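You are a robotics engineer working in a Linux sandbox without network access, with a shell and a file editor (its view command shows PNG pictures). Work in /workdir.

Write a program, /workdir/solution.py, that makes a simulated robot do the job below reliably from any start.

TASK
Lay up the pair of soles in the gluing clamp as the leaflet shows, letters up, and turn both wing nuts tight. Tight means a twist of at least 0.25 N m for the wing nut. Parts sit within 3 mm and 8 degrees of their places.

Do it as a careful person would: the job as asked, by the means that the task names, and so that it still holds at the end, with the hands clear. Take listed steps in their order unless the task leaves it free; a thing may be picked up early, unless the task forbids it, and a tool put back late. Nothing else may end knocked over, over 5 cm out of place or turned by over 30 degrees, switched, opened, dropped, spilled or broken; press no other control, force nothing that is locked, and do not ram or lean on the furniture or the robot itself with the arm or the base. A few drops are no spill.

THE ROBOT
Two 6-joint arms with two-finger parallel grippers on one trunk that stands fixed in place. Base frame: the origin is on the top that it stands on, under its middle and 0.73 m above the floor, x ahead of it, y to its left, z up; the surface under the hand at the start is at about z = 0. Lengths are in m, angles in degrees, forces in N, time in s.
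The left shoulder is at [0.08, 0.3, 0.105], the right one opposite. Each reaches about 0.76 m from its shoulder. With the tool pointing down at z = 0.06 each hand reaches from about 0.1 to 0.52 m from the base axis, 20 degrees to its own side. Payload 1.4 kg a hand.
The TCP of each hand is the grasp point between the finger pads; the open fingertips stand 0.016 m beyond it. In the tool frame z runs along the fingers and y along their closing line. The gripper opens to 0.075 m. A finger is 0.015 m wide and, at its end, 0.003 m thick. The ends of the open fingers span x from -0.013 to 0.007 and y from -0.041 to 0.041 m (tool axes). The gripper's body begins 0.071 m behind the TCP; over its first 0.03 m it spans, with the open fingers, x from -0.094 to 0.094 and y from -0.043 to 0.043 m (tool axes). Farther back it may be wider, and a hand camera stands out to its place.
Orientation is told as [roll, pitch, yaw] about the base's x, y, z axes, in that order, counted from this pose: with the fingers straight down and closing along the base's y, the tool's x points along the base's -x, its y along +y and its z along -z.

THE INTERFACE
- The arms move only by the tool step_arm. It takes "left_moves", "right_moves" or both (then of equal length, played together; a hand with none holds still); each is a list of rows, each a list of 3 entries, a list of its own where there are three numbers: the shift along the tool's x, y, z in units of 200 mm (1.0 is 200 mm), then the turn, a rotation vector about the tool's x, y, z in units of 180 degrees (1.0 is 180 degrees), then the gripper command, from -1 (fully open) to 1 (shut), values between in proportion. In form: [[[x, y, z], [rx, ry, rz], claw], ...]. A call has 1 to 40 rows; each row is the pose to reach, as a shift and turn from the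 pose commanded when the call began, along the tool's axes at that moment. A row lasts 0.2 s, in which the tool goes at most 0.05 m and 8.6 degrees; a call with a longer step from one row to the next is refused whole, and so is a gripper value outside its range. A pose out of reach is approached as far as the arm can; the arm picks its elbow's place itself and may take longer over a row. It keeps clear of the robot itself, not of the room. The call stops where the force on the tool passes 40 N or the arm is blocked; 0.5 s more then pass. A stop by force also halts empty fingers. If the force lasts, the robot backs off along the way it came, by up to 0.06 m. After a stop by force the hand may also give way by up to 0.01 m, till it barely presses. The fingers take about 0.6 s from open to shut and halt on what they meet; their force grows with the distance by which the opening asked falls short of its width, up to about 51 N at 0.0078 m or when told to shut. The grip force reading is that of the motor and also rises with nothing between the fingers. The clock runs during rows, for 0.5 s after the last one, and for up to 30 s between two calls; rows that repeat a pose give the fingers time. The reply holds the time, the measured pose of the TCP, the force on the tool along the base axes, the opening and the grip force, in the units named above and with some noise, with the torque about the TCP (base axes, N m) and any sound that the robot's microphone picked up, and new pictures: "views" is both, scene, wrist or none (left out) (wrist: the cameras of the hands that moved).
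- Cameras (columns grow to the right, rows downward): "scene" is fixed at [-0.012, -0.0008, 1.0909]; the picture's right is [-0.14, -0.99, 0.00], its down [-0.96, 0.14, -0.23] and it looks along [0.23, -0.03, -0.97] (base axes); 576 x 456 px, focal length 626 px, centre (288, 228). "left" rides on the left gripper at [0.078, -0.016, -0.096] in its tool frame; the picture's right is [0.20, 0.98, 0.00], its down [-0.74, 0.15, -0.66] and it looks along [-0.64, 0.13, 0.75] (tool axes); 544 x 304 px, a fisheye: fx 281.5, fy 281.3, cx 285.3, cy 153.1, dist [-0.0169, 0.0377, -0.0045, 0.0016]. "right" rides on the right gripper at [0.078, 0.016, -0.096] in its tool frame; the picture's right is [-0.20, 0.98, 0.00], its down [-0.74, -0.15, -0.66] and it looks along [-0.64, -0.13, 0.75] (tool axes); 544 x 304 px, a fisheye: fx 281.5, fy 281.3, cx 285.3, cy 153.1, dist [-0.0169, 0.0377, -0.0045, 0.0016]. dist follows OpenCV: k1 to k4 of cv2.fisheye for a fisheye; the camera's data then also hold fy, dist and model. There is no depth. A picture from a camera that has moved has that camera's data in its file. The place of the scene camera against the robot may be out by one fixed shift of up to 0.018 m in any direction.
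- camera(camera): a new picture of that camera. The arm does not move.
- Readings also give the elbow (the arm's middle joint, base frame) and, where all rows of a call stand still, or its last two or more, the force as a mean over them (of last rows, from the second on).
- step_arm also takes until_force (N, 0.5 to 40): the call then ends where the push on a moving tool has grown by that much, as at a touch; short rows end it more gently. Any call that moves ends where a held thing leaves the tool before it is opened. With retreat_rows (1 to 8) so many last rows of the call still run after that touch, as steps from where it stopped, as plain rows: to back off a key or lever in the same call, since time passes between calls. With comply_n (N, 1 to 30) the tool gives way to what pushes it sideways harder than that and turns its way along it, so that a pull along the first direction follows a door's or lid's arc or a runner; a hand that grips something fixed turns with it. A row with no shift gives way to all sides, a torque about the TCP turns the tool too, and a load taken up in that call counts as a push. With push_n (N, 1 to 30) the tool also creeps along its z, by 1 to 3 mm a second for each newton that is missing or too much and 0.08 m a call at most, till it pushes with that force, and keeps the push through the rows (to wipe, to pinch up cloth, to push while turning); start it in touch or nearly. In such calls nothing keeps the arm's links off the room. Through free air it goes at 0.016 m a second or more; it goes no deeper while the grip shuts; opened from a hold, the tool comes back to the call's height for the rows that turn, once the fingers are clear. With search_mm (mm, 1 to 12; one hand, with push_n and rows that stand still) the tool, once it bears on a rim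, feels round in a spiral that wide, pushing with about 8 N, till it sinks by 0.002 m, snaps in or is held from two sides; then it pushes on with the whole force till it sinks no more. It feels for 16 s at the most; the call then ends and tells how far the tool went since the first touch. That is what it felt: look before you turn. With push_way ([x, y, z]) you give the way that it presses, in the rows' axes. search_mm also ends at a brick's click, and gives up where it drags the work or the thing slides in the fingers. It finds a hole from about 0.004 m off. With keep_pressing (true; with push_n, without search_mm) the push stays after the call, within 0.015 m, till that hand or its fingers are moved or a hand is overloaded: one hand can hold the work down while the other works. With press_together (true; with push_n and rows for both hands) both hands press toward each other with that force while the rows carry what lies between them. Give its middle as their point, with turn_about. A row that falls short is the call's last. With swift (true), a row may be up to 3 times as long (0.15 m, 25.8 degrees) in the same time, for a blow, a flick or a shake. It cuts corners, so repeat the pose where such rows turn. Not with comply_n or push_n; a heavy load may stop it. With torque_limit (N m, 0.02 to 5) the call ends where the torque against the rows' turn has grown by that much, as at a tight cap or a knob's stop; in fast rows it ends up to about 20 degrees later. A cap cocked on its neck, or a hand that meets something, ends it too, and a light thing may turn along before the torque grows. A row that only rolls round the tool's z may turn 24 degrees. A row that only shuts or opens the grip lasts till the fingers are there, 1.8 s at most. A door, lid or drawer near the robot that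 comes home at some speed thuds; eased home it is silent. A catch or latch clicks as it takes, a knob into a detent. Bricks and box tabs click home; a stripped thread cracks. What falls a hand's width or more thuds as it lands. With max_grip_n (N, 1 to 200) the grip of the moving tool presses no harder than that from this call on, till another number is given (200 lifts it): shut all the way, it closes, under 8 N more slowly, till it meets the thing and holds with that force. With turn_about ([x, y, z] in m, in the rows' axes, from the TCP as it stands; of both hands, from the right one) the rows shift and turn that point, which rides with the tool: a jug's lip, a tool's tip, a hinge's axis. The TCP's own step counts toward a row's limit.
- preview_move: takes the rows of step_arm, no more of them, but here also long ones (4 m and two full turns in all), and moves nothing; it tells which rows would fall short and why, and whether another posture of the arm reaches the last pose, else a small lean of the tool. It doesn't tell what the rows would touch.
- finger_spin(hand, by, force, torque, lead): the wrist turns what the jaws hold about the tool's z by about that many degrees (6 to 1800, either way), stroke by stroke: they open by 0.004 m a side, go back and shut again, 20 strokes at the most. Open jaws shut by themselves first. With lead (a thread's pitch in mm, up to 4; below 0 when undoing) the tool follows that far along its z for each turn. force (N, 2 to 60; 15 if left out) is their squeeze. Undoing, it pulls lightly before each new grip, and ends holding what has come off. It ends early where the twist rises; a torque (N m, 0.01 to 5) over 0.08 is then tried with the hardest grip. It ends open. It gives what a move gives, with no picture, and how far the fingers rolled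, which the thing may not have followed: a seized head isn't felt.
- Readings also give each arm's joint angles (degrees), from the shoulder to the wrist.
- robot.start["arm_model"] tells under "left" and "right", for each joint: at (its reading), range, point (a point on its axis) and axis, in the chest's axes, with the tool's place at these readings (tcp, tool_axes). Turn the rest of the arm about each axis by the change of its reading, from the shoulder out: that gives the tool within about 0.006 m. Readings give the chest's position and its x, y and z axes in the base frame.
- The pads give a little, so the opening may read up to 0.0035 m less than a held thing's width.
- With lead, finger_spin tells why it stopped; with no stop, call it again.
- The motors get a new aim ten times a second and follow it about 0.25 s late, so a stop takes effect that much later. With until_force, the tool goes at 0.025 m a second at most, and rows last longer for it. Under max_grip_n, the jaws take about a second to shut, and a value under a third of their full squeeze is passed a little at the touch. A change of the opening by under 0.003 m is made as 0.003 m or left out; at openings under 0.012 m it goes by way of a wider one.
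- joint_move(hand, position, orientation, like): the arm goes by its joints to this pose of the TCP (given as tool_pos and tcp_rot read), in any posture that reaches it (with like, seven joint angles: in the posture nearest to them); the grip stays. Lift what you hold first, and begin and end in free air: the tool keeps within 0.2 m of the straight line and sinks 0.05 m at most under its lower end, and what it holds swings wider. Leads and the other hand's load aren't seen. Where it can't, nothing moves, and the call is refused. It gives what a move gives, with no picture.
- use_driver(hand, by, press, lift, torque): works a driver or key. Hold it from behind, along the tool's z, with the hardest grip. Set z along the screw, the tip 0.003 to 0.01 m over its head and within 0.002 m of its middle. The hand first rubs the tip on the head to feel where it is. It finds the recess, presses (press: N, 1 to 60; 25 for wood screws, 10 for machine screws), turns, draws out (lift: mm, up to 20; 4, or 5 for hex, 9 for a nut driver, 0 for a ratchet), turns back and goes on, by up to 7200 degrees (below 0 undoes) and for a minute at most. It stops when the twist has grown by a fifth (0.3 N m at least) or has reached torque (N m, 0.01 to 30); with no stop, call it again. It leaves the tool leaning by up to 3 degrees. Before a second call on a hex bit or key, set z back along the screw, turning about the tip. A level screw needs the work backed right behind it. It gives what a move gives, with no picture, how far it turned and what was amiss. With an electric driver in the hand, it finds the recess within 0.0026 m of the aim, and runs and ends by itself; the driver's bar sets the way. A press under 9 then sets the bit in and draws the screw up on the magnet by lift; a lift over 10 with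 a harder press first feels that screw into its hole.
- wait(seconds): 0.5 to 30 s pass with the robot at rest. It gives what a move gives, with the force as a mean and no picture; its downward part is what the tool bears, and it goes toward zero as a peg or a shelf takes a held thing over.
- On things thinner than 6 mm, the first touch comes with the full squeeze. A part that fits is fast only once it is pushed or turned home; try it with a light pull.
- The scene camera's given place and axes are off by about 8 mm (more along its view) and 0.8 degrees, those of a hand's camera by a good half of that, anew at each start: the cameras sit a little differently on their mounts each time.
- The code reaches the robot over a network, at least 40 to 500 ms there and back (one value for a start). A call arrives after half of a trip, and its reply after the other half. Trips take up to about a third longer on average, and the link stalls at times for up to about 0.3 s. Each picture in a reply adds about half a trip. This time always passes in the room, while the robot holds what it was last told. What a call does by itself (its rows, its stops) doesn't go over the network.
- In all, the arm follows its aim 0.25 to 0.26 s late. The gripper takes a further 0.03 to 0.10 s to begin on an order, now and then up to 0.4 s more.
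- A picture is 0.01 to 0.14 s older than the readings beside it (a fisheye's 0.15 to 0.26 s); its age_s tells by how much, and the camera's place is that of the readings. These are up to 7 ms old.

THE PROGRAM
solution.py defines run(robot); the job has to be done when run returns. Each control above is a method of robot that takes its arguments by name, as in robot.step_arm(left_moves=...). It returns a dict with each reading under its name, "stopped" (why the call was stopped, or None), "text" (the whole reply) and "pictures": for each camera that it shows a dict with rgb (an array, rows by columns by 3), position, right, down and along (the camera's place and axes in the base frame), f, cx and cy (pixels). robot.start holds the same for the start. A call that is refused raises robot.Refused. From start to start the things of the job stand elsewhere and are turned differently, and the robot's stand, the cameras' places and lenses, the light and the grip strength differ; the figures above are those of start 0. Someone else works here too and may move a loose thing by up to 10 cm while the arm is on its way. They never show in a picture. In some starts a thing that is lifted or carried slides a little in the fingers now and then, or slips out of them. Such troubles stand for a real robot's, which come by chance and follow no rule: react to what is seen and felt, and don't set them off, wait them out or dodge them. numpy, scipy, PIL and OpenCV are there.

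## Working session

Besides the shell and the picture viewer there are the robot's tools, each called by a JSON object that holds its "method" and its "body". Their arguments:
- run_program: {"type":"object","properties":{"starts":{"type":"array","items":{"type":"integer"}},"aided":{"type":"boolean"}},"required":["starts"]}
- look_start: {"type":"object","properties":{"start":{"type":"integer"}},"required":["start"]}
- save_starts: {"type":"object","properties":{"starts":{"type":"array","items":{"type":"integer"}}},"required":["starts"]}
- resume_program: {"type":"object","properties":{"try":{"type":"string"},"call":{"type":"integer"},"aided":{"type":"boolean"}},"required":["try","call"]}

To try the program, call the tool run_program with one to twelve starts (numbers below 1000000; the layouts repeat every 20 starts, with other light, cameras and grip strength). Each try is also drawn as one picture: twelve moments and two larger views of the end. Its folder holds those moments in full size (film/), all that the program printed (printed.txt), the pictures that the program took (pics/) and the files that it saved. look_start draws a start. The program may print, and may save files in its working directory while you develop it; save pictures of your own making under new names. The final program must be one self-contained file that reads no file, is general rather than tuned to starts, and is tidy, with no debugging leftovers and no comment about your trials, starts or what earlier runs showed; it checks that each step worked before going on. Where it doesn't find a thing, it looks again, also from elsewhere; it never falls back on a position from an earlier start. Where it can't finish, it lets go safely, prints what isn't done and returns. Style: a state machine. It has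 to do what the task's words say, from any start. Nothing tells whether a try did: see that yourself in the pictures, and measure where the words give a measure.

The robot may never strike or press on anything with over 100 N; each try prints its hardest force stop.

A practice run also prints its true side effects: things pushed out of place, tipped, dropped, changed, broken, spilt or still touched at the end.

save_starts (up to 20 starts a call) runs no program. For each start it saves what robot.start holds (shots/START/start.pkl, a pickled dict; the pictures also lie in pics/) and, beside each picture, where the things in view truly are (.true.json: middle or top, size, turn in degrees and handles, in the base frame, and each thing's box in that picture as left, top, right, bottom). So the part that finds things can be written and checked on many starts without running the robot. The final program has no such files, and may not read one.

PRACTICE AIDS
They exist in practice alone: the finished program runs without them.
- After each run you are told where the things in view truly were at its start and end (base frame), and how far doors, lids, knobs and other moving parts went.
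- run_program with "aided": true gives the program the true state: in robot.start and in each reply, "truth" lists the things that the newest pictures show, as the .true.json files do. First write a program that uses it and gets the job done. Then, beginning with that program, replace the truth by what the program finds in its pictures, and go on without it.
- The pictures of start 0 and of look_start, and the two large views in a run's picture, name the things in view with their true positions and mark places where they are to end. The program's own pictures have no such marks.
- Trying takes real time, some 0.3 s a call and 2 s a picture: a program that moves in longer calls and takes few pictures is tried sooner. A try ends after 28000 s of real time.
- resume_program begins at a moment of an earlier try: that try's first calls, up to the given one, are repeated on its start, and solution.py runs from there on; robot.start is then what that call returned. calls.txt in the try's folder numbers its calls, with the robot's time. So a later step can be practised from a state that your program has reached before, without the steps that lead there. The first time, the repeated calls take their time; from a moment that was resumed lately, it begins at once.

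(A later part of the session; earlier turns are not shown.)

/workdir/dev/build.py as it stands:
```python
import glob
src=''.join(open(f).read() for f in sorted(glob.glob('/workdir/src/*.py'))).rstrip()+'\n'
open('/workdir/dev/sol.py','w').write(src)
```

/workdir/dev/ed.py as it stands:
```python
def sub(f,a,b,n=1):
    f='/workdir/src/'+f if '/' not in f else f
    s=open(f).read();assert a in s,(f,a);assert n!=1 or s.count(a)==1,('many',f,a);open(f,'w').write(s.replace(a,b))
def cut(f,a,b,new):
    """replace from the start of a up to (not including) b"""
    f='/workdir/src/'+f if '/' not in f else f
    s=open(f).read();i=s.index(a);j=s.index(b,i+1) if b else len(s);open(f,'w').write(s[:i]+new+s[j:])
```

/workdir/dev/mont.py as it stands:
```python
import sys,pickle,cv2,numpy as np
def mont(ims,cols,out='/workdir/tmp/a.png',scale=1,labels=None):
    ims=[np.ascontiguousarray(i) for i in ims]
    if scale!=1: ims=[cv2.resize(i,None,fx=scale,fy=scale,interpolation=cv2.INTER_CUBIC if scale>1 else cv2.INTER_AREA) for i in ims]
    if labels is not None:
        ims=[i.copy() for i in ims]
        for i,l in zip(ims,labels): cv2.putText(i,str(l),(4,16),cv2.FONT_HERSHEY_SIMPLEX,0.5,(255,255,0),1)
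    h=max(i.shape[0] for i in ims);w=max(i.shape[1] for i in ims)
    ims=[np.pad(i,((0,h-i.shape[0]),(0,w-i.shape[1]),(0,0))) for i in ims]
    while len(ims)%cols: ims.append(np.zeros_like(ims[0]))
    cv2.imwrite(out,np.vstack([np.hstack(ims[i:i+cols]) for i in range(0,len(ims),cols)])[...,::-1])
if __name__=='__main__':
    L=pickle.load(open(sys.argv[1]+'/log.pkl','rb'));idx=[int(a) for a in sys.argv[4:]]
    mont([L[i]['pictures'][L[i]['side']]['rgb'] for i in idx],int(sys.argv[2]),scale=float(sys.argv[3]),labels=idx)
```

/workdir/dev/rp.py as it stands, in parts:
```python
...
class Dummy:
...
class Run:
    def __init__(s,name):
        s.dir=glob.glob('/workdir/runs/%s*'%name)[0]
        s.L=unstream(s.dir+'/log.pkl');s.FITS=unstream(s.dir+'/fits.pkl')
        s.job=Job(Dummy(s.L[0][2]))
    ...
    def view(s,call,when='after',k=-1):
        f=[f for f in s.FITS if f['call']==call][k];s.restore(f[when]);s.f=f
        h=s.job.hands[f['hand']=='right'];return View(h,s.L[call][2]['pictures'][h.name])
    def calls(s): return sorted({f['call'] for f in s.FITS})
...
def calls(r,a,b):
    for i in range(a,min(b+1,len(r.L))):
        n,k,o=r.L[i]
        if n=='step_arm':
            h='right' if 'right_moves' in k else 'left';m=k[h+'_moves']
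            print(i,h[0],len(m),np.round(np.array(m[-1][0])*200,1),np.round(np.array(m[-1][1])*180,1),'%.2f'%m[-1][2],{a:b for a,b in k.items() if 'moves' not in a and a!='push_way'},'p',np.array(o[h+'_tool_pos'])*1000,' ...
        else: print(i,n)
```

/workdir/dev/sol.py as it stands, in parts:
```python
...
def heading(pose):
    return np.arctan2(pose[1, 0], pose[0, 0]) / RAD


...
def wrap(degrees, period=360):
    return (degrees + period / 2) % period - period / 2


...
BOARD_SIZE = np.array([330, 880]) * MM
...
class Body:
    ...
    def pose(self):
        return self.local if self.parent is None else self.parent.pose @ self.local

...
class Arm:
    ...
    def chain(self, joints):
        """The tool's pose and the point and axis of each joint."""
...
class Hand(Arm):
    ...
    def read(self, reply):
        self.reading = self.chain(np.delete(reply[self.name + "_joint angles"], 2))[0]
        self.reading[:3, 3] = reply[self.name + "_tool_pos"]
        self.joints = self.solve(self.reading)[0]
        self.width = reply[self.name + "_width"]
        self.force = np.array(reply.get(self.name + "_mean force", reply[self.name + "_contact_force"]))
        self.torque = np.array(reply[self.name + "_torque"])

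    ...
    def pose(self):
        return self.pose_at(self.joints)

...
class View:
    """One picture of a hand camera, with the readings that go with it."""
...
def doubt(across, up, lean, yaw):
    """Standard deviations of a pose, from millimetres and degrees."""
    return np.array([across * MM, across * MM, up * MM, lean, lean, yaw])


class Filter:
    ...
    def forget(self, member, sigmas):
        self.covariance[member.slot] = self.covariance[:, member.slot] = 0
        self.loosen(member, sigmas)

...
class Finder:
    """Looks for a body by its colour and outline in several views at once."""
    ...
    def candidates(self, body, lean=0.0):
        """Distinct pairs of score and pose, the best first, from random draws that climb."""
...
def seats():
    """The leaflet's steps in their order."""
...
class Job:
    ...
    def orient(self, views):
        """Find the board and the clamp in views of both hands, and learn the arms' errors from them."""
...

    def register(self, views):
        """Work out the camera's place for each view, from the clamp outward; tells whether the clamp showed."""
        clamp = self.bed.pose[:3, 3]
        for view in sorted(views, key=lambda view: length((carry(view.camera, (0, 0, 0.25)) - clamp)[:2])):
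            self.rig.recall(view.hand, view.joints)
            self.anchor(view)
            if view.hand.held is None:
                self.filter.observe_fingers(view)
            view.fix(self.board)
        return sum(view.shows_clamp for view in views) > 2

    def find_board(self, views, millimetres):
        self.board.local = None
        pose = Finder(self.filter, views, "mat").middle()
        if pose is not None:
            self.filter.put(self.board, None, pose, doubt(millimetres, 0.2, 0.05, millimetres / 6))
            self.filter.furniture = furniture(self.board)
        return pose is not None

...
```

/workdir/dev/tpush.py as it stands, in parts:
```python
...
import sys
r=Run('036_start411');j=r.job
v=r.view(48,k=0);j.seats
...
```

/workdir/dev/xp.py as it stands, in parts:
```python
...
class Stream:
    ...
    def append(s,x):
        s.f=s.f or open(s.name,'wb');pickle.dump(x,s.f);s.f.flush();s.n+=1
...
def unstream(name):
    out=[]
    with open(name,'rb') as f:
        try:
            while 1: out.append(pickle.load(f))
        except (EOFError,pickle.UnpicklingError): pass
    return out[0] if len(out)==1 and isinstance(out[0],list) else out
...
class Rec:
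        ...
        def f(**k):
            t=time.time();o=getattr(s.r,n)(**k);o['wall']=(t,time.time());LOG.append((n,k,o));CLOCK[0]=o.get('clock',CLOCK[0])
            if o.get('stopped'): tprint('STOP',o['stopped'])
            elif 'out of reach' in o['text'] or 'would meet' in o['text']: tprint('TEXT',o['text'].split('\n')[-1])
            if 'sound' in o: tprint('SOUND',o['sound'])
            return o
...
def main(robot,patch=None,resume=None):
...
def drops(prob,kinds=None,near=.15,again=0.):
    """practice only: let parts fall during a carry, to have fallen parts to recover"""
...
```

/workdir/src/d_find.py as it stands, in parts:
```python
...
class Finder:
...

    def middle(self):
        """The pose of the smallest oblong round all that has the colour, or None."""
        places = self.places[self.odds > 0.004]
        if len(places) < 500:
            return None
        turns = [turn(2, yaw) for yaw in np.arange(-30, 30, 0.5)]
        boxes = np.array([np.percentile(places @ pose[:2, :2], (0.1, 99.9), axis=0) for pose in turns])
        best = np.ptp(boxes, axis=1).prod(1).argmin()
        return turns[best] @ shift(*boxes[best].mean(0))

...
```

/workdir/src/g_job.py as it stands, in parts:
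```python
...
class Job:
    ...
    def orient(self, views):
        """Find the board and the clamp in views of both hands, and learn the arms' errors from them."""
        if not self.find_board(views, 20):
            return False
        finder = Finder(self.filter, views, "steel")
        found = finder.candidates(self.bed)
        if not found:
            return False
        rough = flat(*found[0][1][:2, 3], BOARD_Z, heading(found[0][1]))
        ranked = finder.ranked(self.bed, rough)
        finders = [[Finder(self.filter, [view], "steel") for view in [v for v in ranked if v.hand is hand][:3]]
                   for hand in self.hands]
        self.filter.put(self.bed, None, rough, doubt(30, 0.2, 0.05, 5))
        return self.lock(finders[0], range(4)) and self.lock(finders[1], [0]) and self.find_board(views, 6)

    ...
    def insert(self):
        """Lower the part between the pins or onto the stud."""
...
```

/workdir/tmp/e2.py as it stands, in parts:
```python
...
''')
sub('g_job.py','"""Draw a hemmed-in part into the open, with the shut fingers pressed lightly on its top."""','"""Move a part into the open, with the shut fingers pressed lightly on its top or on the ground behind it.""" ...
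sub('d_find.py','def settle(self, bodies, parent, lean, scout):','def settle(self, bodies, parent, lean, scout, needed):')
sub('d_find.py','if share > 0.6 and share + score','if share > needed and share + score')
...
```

```bash
cd /workdir/dev; export OMP_NUM_THREADS=1 OPENBLAS_NUM_THREADS=1; cut -c1-170 ../runs/037_start411/trace.txt | head -20; cat > tmp_t.py <<'EOF'
from rp import *
from mont import mont
import sys
for name in ('036_start411','037_start411'):
    L=unstream(glob.glob('/workdir/runs/%s*'%name)[0]+'/log.pkl')
    j=Job(Dummy(L[0][2]))
    for seat,part in zip(j.seats[:8],j.parts):
        seat.part,part.parent,part.local=part,j.bed,seat.pose;j.filter.forget(part,doubt(1,.4,.3,1))
    views=[]
    for n,k,o in L[1:34]:
        if n=='step_arm':
            for h in j.hands: h.read(o)
        else:
            h=j.hands[k['camera']=='right'];views.append(View(h,o['pictures'][h.name]))
    print(name,len(views),[h.gain for h in j.hands],[np.round(v.hand.chain(v.joints)[0][:3,3]*1e3) for v in views[:3]])
    j.board.prisms=j.board.prisms[:2]
    obs=j.filter.observe
    def observe(v,b,needed=.5):
        q=obs(v,b,needed);print('   obs',v.hand.name,views.index(v),b[0].name,'%.2f'%q,fmt(b[0].pose));return q
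    j.filter.observe=observe
    ok=j.orient(views);print('orient',ok,j.bed.known and fmt(j.bed.pose),j.board.known and fmt(j.board.pose))
    if ok: print('register',j.register(views))
mont([np.clip(v.image*1.4,0,255).astype(np.uint8) for v in views],4,scale=.6,labels=range(16))
EOF
python3 tmp_t.py | cut -c1-200 | awk '!/obs/ || c++<45'
```

```text
[33] ## The clamp was not found; looking again
[33] survey -> survey
[67] ## The clamp was not found; looking again
[67] survey -> survey
[101] ## The clamp was not found; looking again
[101] survey -> survey
[135] ## The clamp was not found; looking again
[135] survey -> survey
[135] survey -> give_up
[135] give_up -> finish
[137] ## Not done: toe bar, heel bar, toe washer, heel washer, toe nut, heel nut
[137] finish -> None
[137] wall 175s clock 778.9 cpu 27
036_start411 16 [array([1.177, 1.087, 1.063], dtype=float32), array([1.025, 0.968, 0.936], dtype=float32)] [array([389., 300., 144.]), array([379., 470., 145.]), array([230., 481., 144.])]
   obs left 2 bed 0.14 (292.7 614.0 10.0 | yaw -92.2 tilt 0.0)
   obs left 2 bed 0.08 (292.7 614.0 10.0 | yaw -2.2 tilt 0.0)
   obs left 2 bed 0.09 (292.7 614.0 10.0 | yaw 87.8 tilt 0.0)
   obs left 2 bed 0.07 (292.7 614.0 10.0 | yaw 177.8 tilt 0.0)
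   obs left 1 bed 0.13 (354.7 618.9 10.0 | yaw -93.2 tilt 0.0)
   obs left 1 bed 0.12 (354.7 618.9 10.0 | yaw -3.2 tilt 0.0)
   obs left 1 bed 0.13 (354.7 618.9 10.0 | yaw 86.8 tilt 0.0)
   obs left 1 bed 0.11 (354.7 618.9 10.0 | yaw 176.8 tilt 0.0)
   obs left 3 bed 0.12 (288.8 607.7 10.0 | yaw -91.0 tilt 0.0)
   obs left 3 bed 0.12 (288.8 607.7 10.0 | yaw -1.0 tilt 0.0)
   obs left 3 bed 0.11 (288.8 607.7 10.0 | yaw 89.0 tilt 0.0)
   obs left 3 bed 0.11 (288.8 607.7 10.0 | yaw 179.0 tilt 0.0)
orient False (288.3 613.7 10.0 | yaw -90.9 tilt 0.0) (345.7 -117.2 0.0 | yaw -1.5 tilt 0.0)
037_start411 16 [array([1.147, 1.064, 1.038], dtype=float32), array([1.122, 1.05 , 1.015], dtype=float32)] [array([389., 301., 144.]), array([378., 471., 145.]), array([230., 481., 143.])]
   obs left 6 bed 0.20 (275.8 -109.8 10.0 | yaw 88.2 tilt 0.0)
   obs left 6 bed 0.23 (275.8 -109.8 10.0 | yaw 178.2 tilt 0.0)
   obs left 6 bed 0.25 (275.8 -109.8 10.0 | yaw -91.8 tilt 0.0)
   obs left 6 bed 0.76 (294.5 -114.3 10.0 | yaw -2.8 tilt 0.0)
   obs right 12 bed 0.84 (290.9 -113.9 10.0 | yaw -3.6 tilt 0.0)
orient True (290.9 -113.9 10.0 | yaw -3.6 tilt 0.0) (344.1 -111.0 0.0 | yaw -0.5 tilt 0.0)
   obs left 6 bed 0.84 (293.7 -109.5 10.0 | yaw -1.5 tilt 0.0)
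   obs right 12 bed 0.88 (293.9 -114.4 10.0 | yaw -1.6 tilt 0.0)
   obs right 13 bed 0.80 (291.5 -119.0 10.0 | yaw -1.2 tilt 0.0)
   obs left 5 bed 0.91 (291.0 -119.2 10.0 | yaw -1.2 tilt 0.0)
   obs right 15 bed 0.58 (291.2 -119.1 10.0 | yaw -1.1 tilt 0.0)
   obs right 11 bed 0.87 (291.3 -118.2 10.0 | yaw -0.8 tilt 0.0)
   obs right 14 bed 0.89 (291.1 -118.8 10.0 | yaw -0.8 tilt 0.0)
   obs left 4 bed 0.94 (290.8 -118.5 10.0 | yaw -0.8 tilt 0.0)
   obs right 8 bed 0.70 (290.7 -118.7 10.0 | yaw -0.9 tilt 0.0)
   obs left 7 bed 0.74 (290.6 -118.6 10.0 | yaw -0.8 tilt 0.0)
   obs right 10 bed 0.92 (289.6 -118.8 10.0 | yaw -1.0 tilt 0.0)
   obs right 9 bed 0.76 (289.6 -118.8 10.0 | yaw -1.0 tilt 0.0)
   obs left 3 bed 0.97 (289.1 -117.9 10.0 | yaw -0.8 tilt 0.1)
   obs left 0 bed 1.00 (289.1 -117.9 10.0 | yaw -0.8 tilt 0.1)
   obs left 2 bed 0.92 (288.9 -117.7 10.0 | yaw -0.8 tilt 0.1)
   obs left 1 bed 0.95 (288.8 -117.6 10.0 | yaw -0.8 tilt 0.1)
register True
```

```bash
cd /workdir/dev; export OMP_NUM_THREADS=1 OPENBLAS_NUM_THREADS=1; cat > torient.py <<'EOF'
from rp import *
import sys
def setup(name,first,laid,seed):
    L=unstream(glob.glob('/workdir/runs/%s*'%name)[0]+'/log.pkl')
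    j=Job(Dummy(L[0][2]));j.filter.random=np.random.default_rng(seed)
    for seat,part in zip(j.seats[:laid],j.parts):
        seat.part,part.parent,part.local=part,j.bed,seat.pose;j.filter.forget(part,doubt(1,.4,.3,1))
    views=[]
    for n,k,o in L[first:]:
        if n=='step_arm':
            for h in j.hands: h.read(o)
        elif len(views)<16:
            h=j.hands[k['camera']=='right'];views.append(View(h,o['pictures'][h.name]))
        else: break
    j.board.prisms=j.board.prisms[:2]
    return j,views
if __name__=='__main__':
  for name,first in (('036_start411',1),('036_start411',49),('037_start411',1),('037_start411',34),('037_start411',68),('037_start411',102)):
    j,views=setup(name,first,8,first)
    if len(sys.argv)>1:
        j.find_board(views,20);f=Finder(j.filter,views,'steel')
        print(name,first,['%.2f %.0f %.0f %.0f'%(s,*p[:2,3]*1e3,wrap(heading(p),90)) for s,p in f.candidates(j.bed)[:6]])
    else:
        ok=j.orient(views);print(name,first,'orient',ok,j.bed.known and fmt(j.bed.pose),ok and j.register(views),ok and fmt(j.bed.pose),flush=True)
EOF
python3 torient.py c
```

```text
036_start411 1 ['0.25 288 613 -1', '0.24 410 610 -1', '0.24 274 -111 -2', '0.24 274 -111 -2', '0.23 313 614 -1', '0.23 394 611 0']
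036_start411 49 ['0.28 283 618 -1', '0.28 297 617 -3', '0.27 269 617 -1', '0.26 311 616 -2', '0.26 329 615 -2', '0.25 330 616 -2']
037_start411 1 ['0.23 216 614 -1', '0.23 199 615 0', '0.22 288 615 -1', '0.22 293 -108 3', '0.22 432 609 -3', '0.22 292 613 -2']
037_start411 34 ['0.26 310 614 -1', '0.26 186 610 3', '0.26 296 614 -0', '0.26 181 612 1', '0.25 313 615 -1', '0.25 293 613 1']
037_start411 68 ['0.26 400 612 -0', '0.24 378 612 1', '0.24 402 614 3', '0.24 253 612 -2', '0.23 304 612 0', '0.23 243 612 -2']
037_start411 102 ['0.26 291 613 -2', '0.25 283 614 1', '0.24 273 -110 -1', '0.24 281 -114 -4', '0.23 206 619 -8', '0.23 191 619 -5']
```

```bash
cd /workdir; cat > tmp/e5.py <<'EOF'
import sys; sys.path.insert(0,'/workdir/dev')
from ed import *
sub('d_find.py','''    def middle(self):
''','''    def keep_to(self, board):
        """Look only on the board and close round it."""
        places = (self.places - board.pose[:2, 3]) @ board.pose[:2, :2]
        self.odds *= (np.abs(places) < BOARD_SIZE / 2 + 0.05).all(1)

    def middle(self):
''')
sub('g_job.py','''        finder = Finder(self.filter, views, "steel")
''','''        finder = Finder(self.filter, views, "steel")
        finder.keep_to(self.board)
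''')
EOF
python3 tmp/e5.py && python3 dev/build.py; cd dev; export OMP_NUM_THREADS=1 OPENBLAS_NUM_THREADS=1; python3 torient.py
```

```text
036_start411 1 orient True (292.2 -113.0 10.0 | yaw -3.8 tilt 0.0) True (288.5 -117.5 10.1 | yaw -0.7 tilt 0.1)
036_start411 49 orient False (288.7 -107.9 10.0 | yaw -1.4 tilt 0.0) False False
037_start411 1 orient True (292.9 -112.6 10.0 | yaw -3.7 tilt 0.0) True (288.9 -117.4 10.0 | yaw -0.7 tilt 0.1)
037_start411 34 orient True (295.6 -105.9 10.0 | yaw -0.7 tilt 0.0) True (289.8 -117.0 10.1 | yaw -0.6 tilt 0.1)
037_start411 68 orient True (290.0 -113.1 10.0 | yaw -3.2 tilt 0.0) True (289.0 -118.1 10.0 | yaw -0.8 tilt 0.1)
037_start411 102 orient True (291.5 -113.6 10.0 | yaw -2.9 tilt 0.0) True (289.3 -117.2 10.0 | yaw -0.8 tilt 0.1)
```

{"method": "resume_program", "body": {"try": "035_start411", "call": 306}}

```text
start 411: the program ran to its end; ended at 693 s after 95 calls; force stops 0; side effects: none; picture: runs/038_start411/film.png
truly, at the start (base frame, m): steel clamp bed middle [0.293, -0.116, 0.049], turned -90.0 degrees; black left outsole middle [0.291, 0.058, 0.021], turned -3.0 degrees; white left midsole middle [0.291, -0.292, 0.022], turned 2.0 degrees; pink left footbed middle [0.291, 0.156, 0.021], turned -2.0 degrees; left wooden pressure pad middle [0.485, 0.249, 0.019], turned -49.0 degrees; black right outsole middle [0.291, -0.485, 0.021], turned 3.0 degrees; white right midsole middle [0.291, 0.257, 0.022], turned -2.0 degrees; pink right footbed middle [0.291, -0.387, 0.021], turned 2.0 degrees; right wooden pressure pad middle [0.464, -0.424, 0.019], turned -35.0 degrees; red clamp bar middle [0.48, -0.011, 0.015], turned -90.0 degrees; white nylon washer middle [0.395, 0.077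, 0.014], turned 74.0 degrees; red clamp bar middle [0.48, -0.221, 0.015], turned -90.0 degrees; white nylon washer middle [0.396, -0.295, 0.014], turned -10.0 degrees; wing nut middle [0.431, 0.004, 0.022], turned -90.0 degrees; wing nut middle [0.415, -0.199, 0.019], turned 47.0 degrees; teal work board middle [0.343, -0.116, 0.009], turned -90.0 degrees
truly, at the end (base frame, m): steel clamp bed middle [0.293, -0.116, 0.049], turned -90.0 degrees; black left outsole middle [0.292, -0.063, 0.022], turned 1.0 degrees; white left midsole middle [0.292, -0.064, 0.031], turned 1.0 degrees; pink left footbed middle [0.294, -0.065, 0.04], turned 1.0 degrees; left wooden pressure pad middle [0.293, -0.063, 0.052], turned -1.0 degrees; black right outsole middle [0.293, -0.167, 0.022], turned -1.0 degrees; white right midsole middle [0.293, -0.167, 0.031], turned -1.0 degrees; pink right footbed middle [0.293, -0.167, 0.04], turned -1.0 degrees; right wooden pressure pad middle [0.293, -0.167, 0.052], turned -1.0 degrees; red clamp bar middle [0.335, -0.117, 0.063], turned -90.0 degrees; white nylon washer middle [0.395, 0.077, 0.014], turned 74.0 degrees; red clamp bar middle [0.48, -0.221, 0.015], turned -90.0 degrees; white nylon washer middle [0.396, -0.295, 0.014], turned -10.0 degrees; wing nut middle [0.441, 0.003, 0.022], turned -80.0 degrees; wing nut middle [0.414, -0.201, 0.018], turned 47.0 degrees; teal work board middle [0.343, -0.116, 0.009], turned -90.0 degrees
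[42] No way found to carry the bar
[93] Not done: heel bar, toe washer, heel washer, toe nut, heel nut
```

```bash
cd /workdir; cp -r src bak/src_1230_1330; cat > solution.py <<'EOF'
import os; os.environ['OMP_NUM_THREADS']=os.environ['OPENBLAS_NUM_THREADS']='1'
import sys; sys.path.insert(0,'/workdir/dev')
from xp import *
def patch(job,r):
    job.SURVEYS=4;drops(.45,('bar','washer','nut'),near=9)(job,r)
def run(robot): main(robot,patch)
EOF
```

```text
(no output)
```

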